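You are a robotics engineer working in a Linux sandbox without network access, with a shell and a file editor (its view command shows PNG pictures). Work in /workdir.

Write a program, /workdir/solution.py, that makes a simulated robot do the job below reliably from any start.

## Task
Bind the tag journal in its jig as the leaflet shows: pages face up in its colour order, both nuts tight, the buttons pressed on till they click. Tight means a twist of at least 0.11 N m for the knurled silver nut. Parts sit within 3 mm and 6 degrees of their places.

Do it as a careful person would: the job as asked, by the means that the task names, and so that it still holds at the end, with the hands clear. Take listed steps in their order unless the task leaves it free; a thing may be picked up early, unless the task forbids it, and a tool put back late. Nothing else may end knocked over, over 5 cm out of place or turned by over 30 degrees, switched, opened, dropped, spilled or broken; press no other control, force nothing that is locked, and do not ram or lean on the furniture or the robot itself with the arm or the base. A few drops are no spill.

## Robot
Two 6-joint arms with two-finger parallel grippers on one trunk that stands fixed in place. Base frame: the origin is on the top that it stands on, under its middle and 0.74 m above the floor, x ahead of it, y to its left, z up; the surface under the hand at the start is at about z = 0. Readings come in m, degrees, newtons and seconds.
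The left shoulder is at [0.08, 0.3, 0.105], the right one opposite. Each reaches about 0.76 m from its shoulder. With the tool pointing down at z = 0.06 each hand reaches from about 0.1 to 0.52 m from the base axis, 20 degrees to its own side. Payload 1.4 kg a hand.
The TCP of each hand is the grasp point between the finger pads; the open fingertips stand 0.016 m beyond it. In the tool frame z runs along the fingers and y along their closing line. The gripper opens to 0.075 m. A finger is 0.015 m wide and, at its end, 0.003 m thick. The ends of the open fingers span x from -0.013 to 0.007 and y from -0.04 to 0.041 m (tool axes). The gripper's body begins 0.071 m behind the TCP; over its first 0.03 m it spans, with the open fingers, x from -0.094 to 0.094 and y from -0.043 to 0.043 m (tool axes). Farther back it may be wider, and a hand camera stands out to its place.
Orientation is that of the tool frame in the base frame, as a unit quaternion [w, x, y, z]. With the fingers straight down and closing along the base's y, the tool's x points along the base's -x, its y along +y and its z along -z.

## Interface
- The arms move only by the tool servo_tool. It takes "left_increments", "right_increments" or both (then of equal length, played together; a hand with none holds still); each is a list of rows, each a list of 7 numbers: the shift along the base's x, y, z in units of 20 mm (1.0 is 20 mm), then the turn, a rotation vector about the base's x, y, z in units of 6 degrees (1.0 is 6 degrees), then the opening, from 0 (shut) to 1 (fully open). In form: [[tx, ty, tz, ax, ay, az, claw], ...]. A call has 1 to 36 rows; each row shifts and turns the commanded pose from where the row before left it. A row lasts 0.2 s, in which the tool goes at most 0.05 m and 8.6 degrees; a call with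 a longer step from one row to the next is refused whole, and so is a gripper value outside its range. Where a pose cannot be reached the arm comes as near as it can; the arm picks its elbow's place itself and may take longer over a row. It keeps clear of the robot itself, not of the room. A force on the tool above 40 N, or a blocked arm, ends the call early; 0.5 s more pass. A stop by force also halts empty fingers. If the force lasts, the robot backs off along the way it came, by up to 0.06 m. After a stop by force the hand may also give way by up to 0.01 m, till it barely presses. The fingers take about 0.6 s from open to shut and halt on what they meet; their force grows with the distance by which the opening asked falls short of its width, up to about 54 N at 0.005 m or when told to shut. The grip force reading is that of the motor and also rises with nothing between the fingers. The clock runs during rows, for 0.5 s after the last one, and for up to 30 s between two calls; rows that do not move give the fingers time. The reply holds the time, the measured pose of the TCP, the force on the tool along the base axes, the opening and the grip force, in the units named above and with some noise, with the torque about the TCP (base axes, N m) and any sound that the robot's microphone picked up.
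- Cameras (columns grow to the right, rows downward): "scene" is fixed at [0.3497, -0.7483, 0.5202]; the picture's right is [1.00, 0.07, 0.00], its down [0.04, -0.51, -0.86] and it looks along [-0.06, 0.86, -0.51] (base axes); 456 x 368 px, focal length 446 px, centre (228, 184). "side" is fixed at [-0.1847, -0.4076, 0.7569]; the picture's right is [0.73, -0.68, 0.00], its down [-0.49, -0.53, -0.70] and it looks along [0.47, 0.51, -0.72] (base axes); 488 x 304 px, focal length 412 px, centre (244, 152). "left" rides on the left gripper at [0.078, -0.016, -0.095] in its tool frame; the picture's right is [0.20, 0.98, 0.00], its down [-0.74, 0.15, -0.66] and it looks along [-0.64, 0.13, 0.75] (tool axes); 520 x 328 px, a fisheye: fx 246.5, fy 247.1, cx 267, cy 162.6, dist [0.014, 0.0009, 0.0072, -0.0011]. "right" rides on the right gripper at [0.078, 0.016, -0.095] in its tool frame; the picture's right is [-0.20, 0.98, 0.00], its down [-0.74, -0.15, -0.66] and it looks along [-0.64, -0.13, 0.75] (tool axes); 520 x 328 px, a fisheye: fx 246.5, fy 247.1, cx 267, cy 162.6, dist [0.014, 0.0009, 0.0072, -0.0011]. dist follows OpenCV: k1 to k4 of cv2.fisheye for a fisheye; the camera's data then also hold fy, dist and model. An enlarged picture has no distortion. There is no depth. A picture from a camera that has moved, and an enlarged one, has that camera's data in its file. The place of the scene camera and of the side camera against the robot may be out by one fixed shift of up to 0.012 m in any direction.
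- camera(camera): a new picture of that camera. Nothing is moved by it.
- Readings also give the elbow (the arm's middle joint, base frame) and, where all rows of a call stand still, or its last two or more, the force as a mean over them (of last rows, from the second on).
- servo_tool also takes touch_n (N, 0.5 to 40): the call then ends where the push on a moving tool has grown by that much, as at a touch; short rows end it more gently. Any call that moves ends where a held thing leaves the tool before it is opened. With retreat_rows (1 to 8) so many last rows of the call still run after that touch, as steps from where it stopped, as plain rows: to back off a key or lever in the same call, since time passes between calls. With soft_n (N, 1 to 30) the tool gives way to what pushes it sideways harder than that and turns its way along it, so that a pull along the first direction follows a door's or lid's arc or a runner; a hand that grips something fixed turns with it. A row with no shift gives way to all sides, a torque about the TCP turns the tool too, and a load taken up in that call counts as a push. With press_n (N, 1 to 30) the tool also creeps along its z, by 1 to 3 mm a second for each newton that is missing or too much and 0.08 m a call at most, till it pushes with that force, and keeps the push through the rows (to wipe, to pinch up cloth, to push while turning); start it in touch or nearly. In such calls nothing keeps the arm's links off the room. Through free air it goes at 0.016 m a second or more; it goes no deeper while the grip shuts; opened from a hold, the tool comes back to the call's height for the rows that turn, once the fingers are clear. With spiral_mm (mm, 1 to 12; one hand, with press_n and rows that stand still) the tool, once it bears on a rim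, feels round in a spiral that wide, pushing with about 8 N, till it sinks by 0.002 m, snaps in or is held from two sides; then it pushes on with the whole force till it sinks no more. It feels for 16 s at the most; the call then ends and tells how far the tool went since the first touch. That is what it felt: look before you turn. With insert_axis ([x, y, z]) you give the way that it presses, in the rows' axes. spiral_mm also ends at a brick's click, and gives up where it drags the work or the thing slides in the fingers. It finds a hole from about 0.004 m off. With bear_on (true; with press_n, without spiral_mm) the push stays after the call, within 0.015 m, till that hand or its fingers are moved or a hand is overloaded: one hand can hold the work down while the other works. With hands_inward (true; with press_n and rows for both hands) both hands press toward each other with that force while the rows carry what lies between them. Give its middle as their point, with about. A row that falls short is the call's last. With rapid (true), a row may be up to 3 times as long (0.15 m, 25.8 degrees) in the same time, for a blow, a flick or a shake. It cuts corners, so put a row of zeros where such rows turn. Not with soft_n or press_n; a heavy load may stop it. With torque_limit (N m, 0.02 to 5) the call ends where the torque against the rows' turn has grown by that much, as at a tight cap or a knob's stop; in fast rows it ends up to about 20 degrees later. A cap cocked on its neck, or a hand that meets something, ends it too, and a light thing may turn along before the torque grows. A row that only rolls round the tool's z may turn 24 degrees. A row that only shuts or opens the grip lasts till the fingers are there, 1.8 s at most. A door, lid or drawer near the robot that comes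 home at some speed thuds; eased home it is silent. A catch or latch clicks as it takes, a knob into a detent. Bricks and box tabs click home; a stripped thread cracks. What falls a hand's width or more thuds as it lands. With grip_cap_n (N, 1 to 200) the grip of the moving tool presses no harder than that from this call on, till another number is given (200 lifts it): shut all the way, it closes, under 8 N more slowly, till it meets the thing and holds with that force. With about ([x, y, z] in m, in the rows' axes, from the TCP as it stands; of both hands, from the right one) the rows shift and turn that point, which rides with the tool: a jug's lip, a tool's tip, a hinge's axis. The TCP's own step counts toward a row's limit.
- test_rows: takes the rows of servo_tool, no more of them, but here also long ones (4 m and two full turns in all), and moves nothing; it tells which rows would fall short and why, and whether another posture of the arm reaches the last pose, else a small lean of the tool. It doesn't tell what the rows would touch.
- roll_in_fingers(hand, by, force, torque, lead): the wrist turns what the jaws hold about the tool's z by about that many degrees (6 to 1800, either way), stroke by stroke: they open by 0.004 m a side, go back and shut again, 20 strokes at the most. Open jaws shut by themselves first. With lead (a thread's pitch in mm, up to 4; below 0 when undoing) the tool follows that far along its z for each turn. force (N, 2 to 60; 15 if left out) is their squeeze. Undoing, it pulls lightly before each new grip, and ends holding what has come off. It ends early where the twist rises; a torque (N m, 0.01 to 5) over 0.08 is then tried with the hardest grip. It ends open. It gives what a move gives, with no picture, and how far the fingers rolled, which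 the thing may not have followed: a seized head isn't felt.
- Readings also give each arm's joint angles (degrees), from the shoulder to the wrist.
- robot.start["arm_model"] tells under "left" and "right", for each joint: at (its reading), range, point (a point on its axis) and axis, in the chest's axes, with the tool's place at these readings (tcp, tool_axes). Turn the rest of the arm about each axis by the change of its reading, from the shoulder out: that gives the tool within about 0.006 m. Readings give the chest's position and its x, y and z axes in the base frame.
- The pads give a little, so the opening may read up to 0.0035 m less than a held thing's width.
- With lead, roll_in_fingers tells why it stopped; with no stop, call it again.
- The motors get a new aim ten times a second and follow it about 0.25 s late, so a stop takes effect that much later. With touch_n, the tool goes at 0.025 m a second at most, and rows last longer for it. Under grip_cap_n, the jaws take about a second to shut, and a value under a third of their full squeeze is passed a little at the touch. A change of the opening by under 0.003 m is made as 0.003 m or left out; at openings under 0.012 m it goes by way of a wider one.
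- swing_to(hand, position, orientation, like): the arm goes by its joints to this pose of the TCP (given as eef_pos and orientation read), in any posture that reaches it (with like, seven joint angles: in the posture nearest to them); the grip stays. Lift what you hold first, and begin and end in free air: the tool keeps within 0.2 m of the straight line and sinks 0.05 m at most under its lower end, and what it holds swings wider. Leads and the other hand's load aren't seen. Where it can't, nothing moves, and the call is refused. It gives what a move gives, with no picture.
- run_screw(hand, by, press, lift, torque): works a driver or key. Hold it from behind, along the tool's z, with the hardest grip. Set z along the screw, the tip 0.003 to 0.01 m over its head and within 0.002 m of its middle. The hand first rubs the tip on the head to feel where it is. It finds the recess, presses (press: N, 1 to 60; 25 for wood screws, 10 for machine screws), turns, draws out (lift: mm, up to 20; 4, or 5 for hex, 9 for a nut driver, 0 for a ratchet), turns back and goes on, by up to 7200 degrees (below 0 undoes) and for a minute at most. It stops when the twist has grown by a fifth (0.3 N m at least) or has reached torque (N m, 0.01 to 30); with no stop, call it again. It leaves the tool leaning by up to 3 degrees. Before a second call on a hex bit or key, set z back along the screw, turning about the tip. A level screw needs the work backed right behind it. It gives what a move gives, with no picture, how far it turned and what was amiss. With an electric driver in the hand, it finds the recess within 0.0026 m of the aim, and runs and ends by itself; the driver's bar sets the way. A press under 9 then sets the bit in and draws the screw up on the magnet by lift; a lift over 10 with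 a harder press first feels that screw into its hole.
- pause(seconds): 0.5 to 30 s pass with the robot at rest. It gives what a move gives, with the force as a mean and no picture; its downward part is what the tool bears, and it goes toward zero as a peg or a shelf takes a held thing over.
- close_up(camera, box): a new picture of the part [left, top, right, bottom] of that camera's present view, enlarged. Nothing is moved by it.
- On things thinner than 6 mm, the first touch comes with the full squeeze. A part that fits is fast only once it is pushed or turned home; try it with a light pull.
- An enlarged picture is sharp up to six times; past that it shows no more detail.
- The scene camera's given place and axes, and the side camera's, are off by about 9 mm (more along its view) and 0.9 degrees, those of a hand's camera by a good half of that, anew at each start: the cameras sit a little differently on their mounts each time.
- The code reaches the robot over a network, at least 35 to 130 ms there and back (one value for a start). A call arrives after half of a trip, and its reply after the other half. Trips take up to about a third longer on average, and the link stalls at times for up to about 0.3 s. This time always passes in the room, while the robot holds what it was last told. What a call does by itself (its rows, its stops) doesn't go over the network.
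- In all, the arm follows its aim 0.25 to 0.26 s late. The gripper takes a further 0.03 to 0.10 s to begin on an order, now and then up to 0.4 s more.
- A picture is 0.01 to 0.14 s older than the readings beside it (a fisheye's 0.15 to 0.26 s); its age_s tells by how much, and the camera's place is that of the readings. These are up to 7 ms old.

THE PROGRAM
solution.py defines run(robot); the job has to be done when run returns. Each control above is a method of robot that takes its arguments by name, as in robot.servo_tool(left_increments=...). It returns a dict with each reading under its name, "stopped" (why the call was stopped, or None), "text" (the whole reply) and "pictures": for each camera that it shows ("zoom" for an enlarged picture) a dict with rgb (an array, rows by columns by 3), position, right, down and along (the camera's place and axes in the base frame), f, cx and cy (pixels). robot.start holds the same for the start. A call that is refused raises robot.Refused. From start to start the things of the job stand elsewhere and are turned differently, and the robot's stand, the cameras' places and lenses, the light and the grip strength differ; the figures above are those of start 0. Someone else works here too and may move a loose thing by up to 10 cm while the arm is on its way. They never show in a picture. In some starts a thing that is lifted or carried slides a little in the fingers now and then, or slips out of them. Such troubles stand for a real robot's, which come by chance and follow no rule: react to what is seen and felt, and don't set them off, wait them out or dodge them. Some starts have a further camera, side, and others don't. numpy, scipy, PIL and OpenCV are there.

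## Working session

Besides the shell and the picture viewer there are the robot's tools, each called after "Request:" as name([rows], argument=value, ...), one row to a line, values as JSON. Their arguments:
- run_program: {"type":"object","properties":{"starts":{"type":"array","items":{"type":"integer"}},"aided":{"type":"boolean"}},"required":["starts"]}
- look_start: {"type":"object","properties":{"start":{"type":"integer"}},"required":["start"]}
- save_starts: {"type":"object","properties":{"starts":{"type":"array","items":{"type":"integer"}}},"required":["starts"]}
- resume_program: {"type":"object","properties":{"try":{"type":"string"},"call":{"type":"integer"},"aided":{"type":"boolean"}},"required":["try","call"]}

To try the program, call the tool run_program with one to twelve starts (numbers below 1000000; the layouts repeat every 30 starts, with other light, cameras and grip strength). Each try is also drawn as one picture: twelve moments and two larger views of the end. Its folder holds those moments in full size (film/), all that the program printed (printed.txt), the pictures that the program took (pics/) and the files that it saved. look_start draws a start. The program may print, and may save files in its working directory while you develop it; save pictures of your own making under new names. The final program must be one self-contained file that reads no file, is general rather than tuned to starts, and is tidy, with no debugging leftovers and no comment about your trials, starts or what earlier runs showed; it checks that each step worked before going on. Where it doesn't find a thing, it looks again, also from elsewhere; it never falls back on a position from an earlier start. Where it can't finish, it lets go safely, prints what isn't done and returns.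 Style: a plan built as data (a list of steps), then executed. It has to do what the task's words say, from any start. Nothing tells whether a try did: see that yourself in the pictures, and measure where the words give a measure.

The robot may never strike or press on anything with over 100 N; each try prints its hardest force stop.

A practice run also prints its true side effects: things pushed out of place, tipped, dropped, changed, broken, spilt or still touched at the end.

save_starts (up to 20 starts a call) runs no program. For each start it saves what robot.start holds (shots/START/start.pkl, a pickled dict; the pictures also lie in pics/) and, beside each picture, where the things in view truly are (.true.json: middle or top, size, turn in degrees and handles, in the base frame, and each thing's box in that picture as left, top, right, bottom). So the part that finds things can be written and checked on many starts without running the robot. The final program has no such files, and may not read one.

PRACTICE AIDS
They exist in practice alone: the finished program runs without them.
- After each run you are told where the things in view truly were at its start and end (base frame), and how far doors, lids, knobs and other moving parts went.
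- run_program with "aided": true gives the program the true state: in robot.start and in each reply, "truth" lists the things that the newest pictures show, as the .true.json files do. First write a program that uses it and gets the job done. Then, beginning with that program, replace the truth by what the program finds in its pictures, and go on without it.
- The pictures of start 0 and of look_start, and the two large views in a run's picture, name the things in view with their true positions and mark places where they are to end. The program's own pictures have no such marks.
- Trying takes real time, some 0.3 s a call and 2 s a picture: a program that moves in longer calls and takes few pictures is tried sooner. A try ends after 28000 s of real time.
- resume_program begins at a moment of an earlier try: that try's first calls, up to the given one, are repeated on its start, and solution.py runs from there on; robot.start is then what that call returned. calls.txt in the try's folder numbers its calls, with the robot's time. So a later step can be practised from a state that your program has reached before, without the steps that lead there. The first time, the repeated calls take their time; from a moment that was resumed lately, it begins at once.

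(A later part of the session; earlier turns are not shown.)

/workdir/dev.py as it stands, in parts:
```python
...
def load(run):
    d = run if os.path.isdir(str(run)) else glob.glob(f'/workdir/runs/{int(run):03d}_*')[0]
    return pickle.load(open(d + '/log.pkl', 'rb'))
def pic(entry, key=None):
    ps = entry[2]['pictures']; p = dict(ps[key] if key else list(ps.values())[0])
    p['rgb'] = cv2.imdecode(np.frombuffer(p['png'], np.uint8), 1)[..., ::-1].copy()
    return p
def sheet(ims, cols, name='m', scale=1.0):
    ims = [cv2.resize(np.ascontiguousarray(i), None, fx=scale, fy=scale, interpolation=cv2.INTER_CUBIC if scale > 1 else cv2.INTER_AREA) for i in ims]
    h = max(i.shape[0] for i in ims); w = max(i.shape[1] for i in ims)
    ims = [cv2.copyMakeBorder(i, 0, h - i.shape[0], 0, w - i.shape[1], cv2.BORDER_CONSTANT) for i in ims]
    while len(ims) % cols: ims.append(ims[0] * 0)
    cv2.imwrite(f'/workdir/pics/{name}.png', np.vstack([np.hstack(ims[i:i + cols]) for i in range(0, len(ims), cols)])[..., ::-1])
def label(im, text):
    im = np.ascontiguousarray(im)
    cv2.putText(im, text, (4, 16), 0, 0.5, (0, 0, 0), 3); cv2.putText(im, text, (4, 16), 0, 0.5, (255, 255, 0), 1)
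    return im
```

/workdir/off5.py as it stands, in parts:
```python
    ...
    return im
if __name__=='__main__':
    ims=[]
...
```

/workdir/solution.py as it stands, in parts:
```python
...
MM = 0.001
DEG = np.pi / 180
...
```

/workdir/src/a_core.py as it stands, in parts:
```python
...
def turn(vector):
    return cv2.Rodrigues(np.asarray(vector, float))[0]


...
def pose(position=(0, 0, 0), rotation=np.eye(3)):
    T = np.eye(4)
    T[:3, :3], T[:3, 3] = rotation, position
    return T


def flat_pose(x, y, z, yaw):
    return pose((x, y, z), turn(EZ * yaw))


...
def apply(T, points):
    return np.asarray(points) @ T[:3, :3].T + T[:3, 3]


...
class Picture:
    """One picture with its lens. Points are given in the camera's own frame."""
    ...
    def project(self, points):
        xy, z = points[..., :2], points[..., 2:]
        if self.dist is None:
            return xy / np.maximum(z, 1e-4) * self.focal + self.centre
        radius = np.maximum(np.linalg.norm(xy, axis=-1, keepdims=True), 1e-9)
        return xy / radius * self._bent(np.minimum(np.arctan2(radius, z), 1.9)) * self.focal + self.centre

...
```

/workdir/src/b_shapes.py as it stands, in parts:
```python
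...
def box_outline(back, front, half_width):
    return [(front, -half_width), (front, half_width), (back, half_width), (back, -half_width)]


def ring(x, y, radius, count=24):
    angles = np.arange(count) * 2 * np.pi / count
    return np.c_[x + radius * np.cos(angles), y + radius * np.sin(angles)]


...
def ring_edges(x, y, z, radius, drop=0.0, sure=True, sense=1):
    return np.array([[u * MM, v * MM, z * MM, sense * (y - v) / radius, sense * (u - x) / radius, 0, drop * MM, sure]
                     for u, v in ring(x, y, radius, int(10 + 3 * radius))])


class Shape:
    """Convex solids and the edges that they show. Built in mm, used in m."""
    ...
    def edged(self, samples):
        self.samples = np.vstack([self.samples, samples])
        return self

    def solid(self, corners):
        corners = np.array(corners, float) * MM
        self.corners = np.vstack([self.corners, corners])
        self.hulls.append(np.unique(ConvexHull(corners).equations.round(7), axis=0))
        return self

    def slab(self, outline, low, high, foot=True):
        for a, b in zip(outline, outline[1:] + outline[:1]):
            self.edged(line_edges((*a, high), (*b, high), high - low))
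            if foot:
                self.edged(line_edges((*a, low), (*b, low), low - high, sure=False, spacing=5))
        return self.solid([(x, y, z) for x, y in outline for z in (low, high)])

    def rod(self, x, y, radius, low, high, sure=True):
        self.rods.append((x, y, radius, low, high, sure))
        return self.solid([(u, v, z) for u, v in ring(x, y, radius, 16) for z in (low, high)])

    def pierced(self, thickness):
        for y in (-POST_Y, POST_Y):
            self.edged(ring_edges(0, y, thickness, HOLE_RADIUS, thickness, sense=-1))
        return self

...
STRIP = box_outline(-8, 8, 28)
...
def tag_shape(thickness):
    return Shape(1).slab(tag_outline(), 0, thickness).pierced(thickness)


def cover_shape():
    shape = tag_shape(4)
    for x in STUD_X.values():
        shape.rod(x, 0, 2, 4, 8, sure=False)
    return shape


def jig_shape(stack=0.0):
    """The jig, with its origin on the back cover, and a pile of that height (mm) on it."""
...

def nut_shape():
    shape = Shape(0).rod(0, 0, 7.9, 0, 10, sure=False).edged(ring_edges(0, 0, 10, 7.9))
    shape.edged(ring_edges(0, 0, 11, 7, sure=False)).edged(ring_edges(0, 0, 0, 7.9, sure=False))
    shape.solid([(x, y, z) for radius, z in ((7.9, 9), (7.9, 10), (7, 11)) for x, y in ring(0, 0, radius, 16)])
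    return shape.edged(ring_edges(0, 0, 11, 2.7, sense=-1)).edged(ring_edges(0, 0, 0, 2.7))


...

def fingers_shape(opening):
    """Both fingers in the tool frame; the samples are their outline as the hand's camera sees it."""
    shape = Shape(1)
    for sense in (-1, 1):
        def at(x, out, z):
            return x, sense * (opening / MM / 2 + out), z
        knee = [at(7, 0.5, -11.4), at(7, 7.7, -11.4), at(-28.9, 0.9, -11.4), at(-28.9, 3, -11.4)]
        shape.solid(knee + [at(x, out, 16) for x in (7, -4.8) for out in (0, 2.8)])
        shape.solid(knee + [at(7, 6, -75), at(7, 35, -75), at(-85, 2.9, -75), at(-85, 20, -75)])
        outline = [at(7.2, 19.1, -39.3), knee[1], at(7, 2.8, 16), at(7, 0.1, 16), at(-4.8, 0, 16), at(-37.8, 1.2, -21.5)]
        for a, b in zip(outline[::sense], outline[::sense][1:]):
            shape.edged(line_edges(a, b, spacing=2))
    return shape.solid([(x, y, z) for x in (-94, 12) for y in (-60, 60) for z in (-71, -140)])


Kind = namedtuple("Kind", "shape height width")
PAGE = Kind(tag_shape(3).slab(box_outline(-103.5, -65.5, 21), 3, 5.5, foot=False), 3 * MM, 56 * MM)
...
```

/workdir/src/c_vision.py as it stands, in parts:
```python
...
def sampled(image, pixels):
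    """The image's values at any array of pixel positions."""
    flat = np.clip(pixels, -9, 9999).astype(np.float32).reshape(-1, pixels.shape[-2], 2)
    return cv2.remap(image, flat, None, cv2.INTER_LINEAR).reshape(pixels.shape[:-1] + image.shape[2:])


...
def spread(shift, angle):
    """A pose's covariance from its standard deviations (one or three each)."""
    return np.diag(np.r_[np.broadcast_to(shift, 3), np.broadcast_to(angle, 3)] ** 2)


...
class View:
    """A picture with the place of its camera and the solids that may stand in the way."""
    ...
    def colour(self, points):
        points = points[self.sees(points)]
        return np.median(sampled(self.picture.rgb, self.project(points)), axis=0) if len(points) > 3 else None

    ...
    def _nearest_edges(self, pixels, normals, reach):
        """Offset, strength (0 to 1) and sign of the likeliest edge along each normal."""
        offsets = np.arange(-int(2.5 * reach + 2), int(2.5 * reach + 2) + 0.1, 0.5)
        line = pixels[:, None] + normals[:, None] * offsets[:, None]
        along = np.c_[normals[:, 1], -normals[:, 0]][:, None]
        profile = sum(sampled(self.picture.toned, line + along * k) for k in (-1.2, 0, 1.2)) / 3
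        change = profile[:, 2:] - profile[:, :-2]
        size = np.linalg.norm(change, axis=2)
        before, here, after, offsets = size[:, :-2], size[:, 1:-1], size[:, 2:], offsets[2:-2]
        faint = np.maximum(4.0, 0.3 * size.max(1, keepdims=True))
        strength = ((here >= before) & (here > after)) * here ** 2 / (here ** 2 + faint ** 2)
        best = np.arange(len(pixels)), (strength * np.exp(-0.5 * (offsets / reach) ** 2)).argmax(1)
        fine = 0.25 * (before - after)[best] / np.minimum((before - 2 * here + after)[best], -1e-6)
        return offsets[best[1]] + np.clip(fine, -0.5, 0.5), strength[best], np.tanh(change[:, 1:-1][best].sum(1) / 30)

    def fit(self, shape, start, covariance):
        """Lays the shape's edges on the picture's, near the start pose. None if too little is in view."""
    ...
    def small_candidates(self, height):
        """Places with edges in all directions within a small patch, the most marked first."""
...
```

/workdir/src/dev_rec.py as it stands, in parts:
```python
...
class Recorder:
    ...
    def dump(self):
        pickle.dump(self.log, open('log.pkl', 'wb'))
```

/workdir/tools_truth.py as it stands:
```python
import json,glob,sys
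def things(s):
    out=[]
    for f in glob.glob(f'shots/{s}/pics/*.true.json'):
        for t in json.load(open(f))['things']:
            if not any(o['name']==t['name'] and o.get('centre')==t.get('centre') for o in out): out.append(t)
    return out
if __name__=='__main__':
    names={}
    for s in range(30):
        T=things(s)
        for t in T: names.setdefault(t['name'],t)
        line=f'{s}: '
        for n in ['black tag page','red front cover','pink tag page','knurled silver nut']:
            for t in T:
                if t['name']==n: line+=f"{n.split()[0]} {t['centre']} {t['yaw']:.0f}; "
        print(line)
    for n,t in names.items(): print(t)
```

View /workdir/pics/m.png

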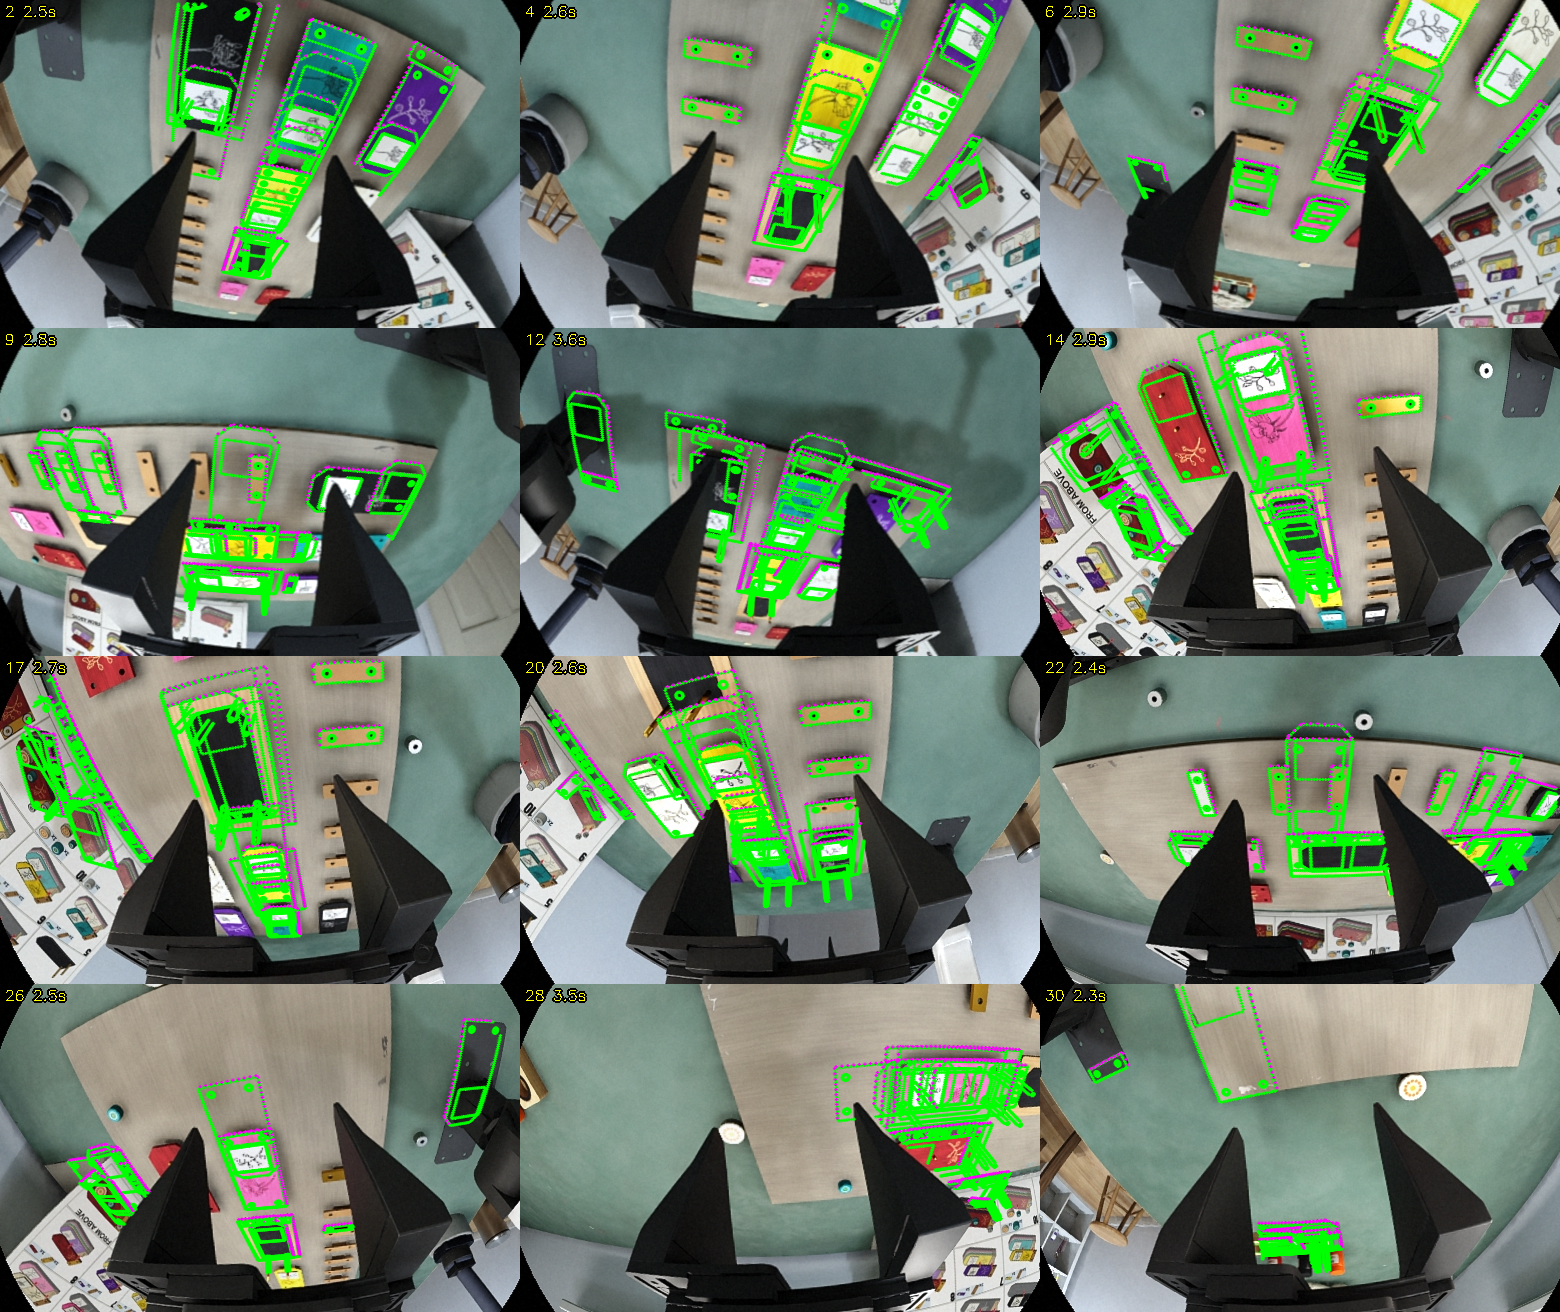

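```bash
cd /workdir && python - <<'EOF'
s=open('/workdir/src/c_vision.py').read()
s=s.replace('''        profile = sum(sampled(self.picture.toned, line + along * k) for k in (-1.2, 0, 1.2)) / 3
        change = profile[:, 2:] - profile[:, :-2]
        size = np.linalg.norm(change, axis=2)
''','''        lanes = np.array([sampled(self.picture.toned, line + along * k) for k in (-1, 0, 1)])
        change = (lanes[:, :, 2:] - lanes[:, :, :-2]).mean(0)
        size = np.linalg.norm(change, axis=2)
        skew = np.linalg.norm(lanes[2] - lanes[0], axis=2)[:, 2:-2] / 2
''')
s=s.replace("here ** 2 / (here ** 2 + faint ** 2)","here ** 2 / (here ** 2 + faint ** 2 + 6 * skew ** 2)")
open('/workdir/src/c_vision.py','w').write(s)
EOF
cat > off12.py <<'EOF'
from off5 import *
from tools_truth import things
from collections import defaultdict
D=defaultdict(list)
def grid(xs,ys,z): return np.array([(x,y,z) for x in xs for y in ys])*MM
for run in ['006_start0','006_start2','006_start3']+[f'008_start{s}' for s in[1,4,5,7,9,16,17,21,28]]:
    st=int(run.split('start')[1]); L=load('runs/'+run); TT=things(st)
    for i,e in enumerate(L):
        if e[0] not in('camera','close_up'): continue
        p=Picture(pic(e)); h=e[1]['camera']
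        X={'left':pose(np.array([.16,-1.65,122.84])*MM,turn(np.array([34.38,27.96,-74.74])*DEG)),'right':pose(np.array([0,-1.8,123.5])*MM,turn(np.array([29.5,36.25,-96.78])*DEG))}[h]
        v=View(p,p.read,[(fingers_shape(.075),p.read@X)])
        for t in TT:
            n=t['name']; kind=PAGE if 'page' in n else COVER if 'cover' in n else SPACER if 'spacer' in n else BAR if ' bar' in n else None
            if kind is None or np.linalg.norm(t['centre']-v.eye)>.33: continue
            T=flat_pose(*t['centre'][:2],STAND_TOP,np.pi/2)@pose(-kind.shape.middle*(1,1,0))
            s=v.fit(kind.shape,T,spread(6*MM,1.5*DEG))
            if s and s.quality>.75 and s.share>.6:
                pts=grid(range(-60,-5,5),range(-24,25,6),3) if kind in(PAGE,COVER) else grid(range(-5,6,2),range(-12,13,3),3)
                c=v.colour(apply(s.pose,pts))
                if c is not None: D[n].append([*c,s.quality,st,i])
pickle.dump(dict(D),open('colours.pkl','wb'))
for n,a in D.items():
    a=np.array(a); hsv=cv2.cvtColor(a[None,:,:3].astype(np.float32)/255,cv2.COLOR_RGB2HSV)[0]
    if 'red' in n: hsv[:,0]=(hsv[:,0]+180)%360-180
    print(f'{n:20s}{len(a):4d} H',np.percentile(hsv[:,0],[0,5,50,95,100]).round(),'S',np.percentile(hsv[:,1],[0,5,50,95,100]),'V',np.percentile(hsv[:,2],[0,50,100]),'q',np.percentile(a[:,3],[5,25,50]))
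EOF
time python off12.py
```

```text
brown spacer strip   430 H [22. 30. 33. 44. 60.] S [0.15 0.28 0.44 0.56 0.62] V [0.08 0.83 1.  ] q [0.83 0.92 0.96]
cream tag page        44 H [  0.   0.  60. 180. 200.] S [0.   0.   0.04 0.18 0.25] V [0.66 0.95 1.  ] q [0.77 0.8  0.86]
teal tag page         43 H [173. 176. 184. 188. 189.] S [0.69 0.74 0.85 0.88 0.9 ] V [0.34 0.59 1.  ] q [0.79 0.88 0.91]
yellow tag page       71 H [49. 51. 57. 61. 63.] S [0.21 0.33 0.85 0.95 0.95] V [0.53 0.95 1.  ] q [0.82 0.92 0.96]
purple tag page       33 H [261. 264. 267. 276. 277.] S [0.57 0.63 0.73 0.79 0.8 ] V [0.27 0.63 0.96] q [0.82 0.9  0.94]
black tag page        46 H [  0.   8. 218. 285. 343.] S [0.03 0.04 0.15 0.23 0.26] V [0.07 0.15 0.32] q [0.84 0.88 0.91]
brass binding bar     55 H [  0.  37.  43. 189. 220.] S [0.   0.01 0.78 0.85 0.87] V [0.39 0.81 1.  ] q [0.82 0.9  0.97]
pink tag page         61 H [301. 311. 326. 334. 336.] S [0.31 0.35 0.53 0.66 0.73] V [0.65 0.98 1.  ] q [0.86 0.92 0.94]
red front cover       44 H [-4. -4. -1.  2.  2.] S [0.67 0.67 0.73 0.79 0.81] V [0.49 0.75 0.93] q [0.87 0.97 0.99]
real	0m53.700s
user	0m49.090s
sys	0m1.983s
```

```bash
cd /workdir && python -c "
from off5 import *
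ims=[]
for st,i,x,y in [(1,29,270,345),(4,21,290,150),(4,25,280,225),(4,28,200,180),(16,21,225,275),(16,27,310,300),(4,29,155,120),(1,28,225,335),(28,21,210,290),(17,27,220,250)]:
    im=pic(load(f'runs/008_start{st}')[i])['rgb']; ims.append(label(im[y-90:y+90,x-90:x+90].copy(),f'{st}:{i}'))
sheet(ims,5,scale=2)
from tools_truth import things
for s in (1,4,16,17,2): print([t for t in things(s) if 'nut' in t['name'] and t.get('tilt',0)>5 or 'button' in t['name']][:2])
"
```

```text
[{'name': 'knurled silver nut', 'centre': [0.177, -0.56, 0.007], 'size': [0.016, 0.016, 0.011], 'yaw': -93.0, 'tilt': 90, 'foot_top_z': [-0.003, 0.018], 'box': [367, 116, 373, 123]}]
[{'name': 'knurled silver nut', 'centre': [0.284, -0.422, 0.007], 'size': [0.016, 0.016, 0.011], 'yaw': 174.0, 'tilt': 90, 'foot_top_z': [-0.003, 0.018]}]
[{'name': 'large cream button', 'centre': [0.361, -0.492, 0.014], 'size': [0.03, 0.03, 0.01], 'yaw': 96.0, 'tilt': 0, 'foot_top_z': [0.009, 0.019]}, {'name': 'small teal button', 'centre': [0.399, -0.587, 0.014], 'size': [0.018, 0.018, 0.01], 'yaw': 70.0, 'tilt': 0, 'foot_top_z': [0.009, 0.019]}]
[{'name': 'large cream button', 'centre': [0.418, -0.451, 0.014], 'size': [0.03, 0.03, 0.01], 'yaw': -123.0, 'tilt': 0, 'foot_top_z': [0.009, 0.019], 'box': [315, 85, 324, 92]}]
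[]
```

View /workdir/pics/m.png

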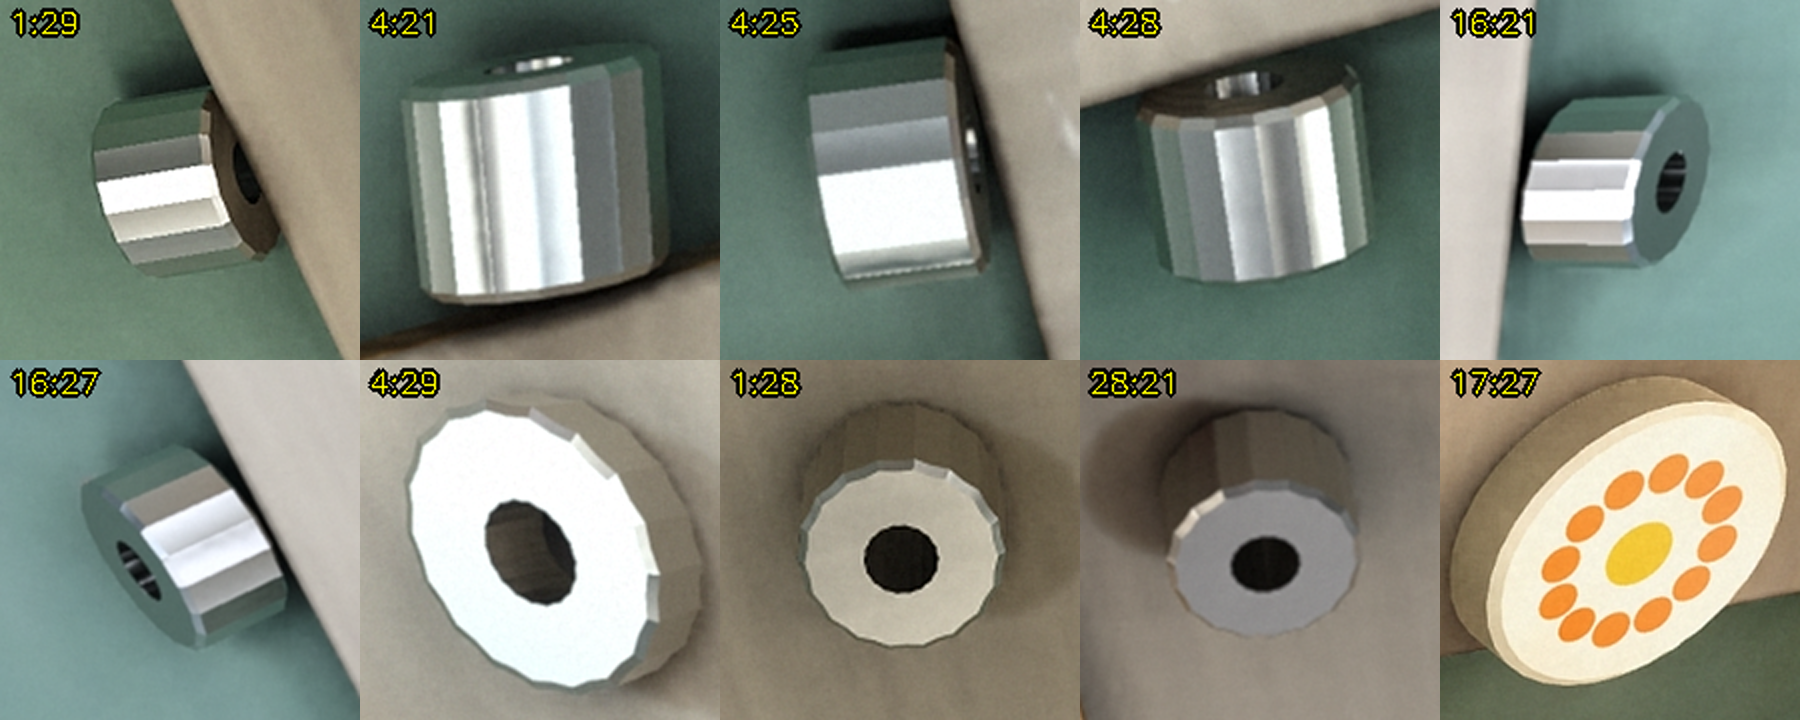

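```bash
cd /workdir && python - <<'EOF'
s=open('src/b_shapes.py').read()
a=s.index("def nut_shape"); b=s.index("def fingers_shape")
s=s[:a]+'''def disc_shape(radius, height, chamfer, eye_radius):
    """A short round body with chamfered rims and a round hole or dot in the middle of each face."""
    shape = Shape(0).rod(0, 0, radius, chamfer, height - chamfer, sure=False)
    for z, rim in ((0, chamfer), (height, height - chamfer)):
        shape.edged(ring_edges(0, 0, z, radius - chamfer)).edged(ring_edges(0, 0, rim, radius, sure=False))
        shape.edged(ring_edges(0, 0, z, eye_radius, sense=-1))
    return shape.solid([(x, y, z) for x, y in ring(0, 0, radius - chamfer, 16) for z in (0, height)])


'''+s[b:]
a=s.index("Kind = namedtuple")
s=s[:a]+'''def patch(xs, ys, z):
    return np.array([(x, y, z) for x in np.linspace(*xs, 9) for y in np.linspace(*ys, 9)]) * MM


def band(radius, z):
    return np.array([(x, y, z) for x, y in ring(0, 0, radius)]) * MM


# face: points at which a part shows its own colour
Kind = namedtuple("Kind", "shape height width face")
PAGE = Kind(tag_shape(3).slab(box_outline(-103.5, -65.5, 21), 3, 5.5, foot=False), 3 * MM, 56 * MM,
            patch((-60, -8), (-24, 24), 3))
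COVER = Kind(cover_shape(), 4 * MM, 56 * MM, patch((-100, -8), (-24, 24), 4))
SPACER = Kind(Shape(2).slab(STRIP, 0, 3).pierced(3), 3 * MM, 56 * MM, patch((-5, 5), (-12, 12), 3))
BAR = Kind(Shape(2).slab(STRIP, 0, 4).pierced(4), 4 * MM, 56 * MM, patch((-5, 5), (-12, 12), 4))
NUT = Kind(disc_shape(7.85, 11, 0.6, 2.7), 11 * MM, 16 * MM, band(5, 11))
SMALL_BUTTON = Kind(disc_shape(9, 10, 0.8, 1.8), 10 * MM, 18 * MM, band(7.3, 10))
LARGE_BUTTON = Kind(disc_shape(15, 10, 0.8, 3), 10 * MM, 30 * MM, band(12.3, 10))
JIG = Kind(jig_shape(), 0.0, 84 * MM, patch((-100, -8), (-24, 24), 0))

TABLE_TOP, BOARD_TOP, JIG_TOP, STAND_TOP = 0.0, 9 * MM, 13 * MM, 17 * MM

# looks: ranges of hue (degrees), saturation and brightness, any of which is taken for the part's colour
Part = namedtuple("Part", "kind count looks")
ANY_HUE, ANY = (0, 360), (0, 1)
PARTS = {
    "jig": Part(JIG, 1, [(ANY_HUE, (0, 0.5), (0, 0.55))]),
    "black page": Part(PAGE, 1, [(ANY_HUE, (0, 0.42), (0, 0.45))]),
    "pink page": Part(PAGE, 1, [((290, 344), (0.2, 1), (0.4, 1))]),
    "cream page": Part(PAGE, 1, [(ANY_HUE, (0, 0.16), (0.5, 1)), ((10, 50), (0, 0.36), (0.5, 1))]),
    "teal page": Part(PAGE, 1, [((160, 205), (0.5, 1), (0.2, 1))]),
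    "yellow page": Part(PAGE, 1, [((40, 75), (0.45, 1), (0.35, 1))]),
    "purple page": Part(PAGE, 1, [((245, 288), (0.45, 1), (0.15, 1))]),
    "red cover": Part(COVER, 1, [((346, 375), (0.5, 1), (0.25, 1))]),
    "spacer": Part(SPACER, 6, [((15, 44), (0.22, 0.66), (0.25, 1))]),
    "brass bar": Part(BAR, 1, [((33, 65), (0.69, 1), (0.2, 1)), (ANY_HUE, (0, 0.12), (0.7, 1))]),
    "nut": Part(NUT, 2, [(ANY_HUE, (0, 0.4), (0.15, 1))]),
    "teal button": Part(SMALL_BUTTON, 1, [((165, 205), (0.5, 1), (0.2, 1))]),
    "cream button": Part(LARGE_BUTTON, 1, [(ANY_HUE, (0, 0.4), (0.5, 1))]),
}


def looks_like(name, rgb):
    hue, saturation, brightness = cv2.cvtColor(np.float32([[rgb]]) / 255, cv2.COLOR_RGB2HSV)[0, 0]
    return any((hue - h[0]) % 360 <= h[1] - h[0] and s[0] <= saturation <= s[1] and v[0] <= brightness <= v[1]
               for h, s, v in PARTS[name].looks)
'''
open('src/b_shapes.py','w').write(s)
EOF
cat > off13.py <<'EOF'
from off5 import *
from tools_truth import things
import time
XX={'left':pose(np.array([.16,-1.65,122.84])*MM,turn(np.array([34.38,27.96,-74.74])*DEG)),'right':pose(np.array([0,-1.8,123.5])*MM,turn(np.array([29.5,36.25,-96.78])*DEG))}
if __name__=='__main__':
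  ims=[]
  for st,idx in [(1,(9,10,11)),(28,(8,9,11)),(16,(8,10,11)),(9,(6,8,9))]:
    L=[e for e in load(f'runs/008_start{st}') if e[0]=='camera']
    for i in idx:
        e=L[i]; p=Picture(pic(e)); v=View(p,p.read,[(fingers_shape(.075),p.read@XX[e[1]['camera']])]); im=p.rgb.copy()
        for sc,c in v.small_candidates(.014):
            u=tuple(map(int,v.project(c))); cv2.circle(im,u,12,(255,0,0)); cv2.putText(im,f'{sc*100:.0f}',(u[0]+10,u[1]),0,.4,(0,0,255))
        ims.append(im)
  sheet(ims,3)
EOF
python off13.py
```

```text
(no output)
```

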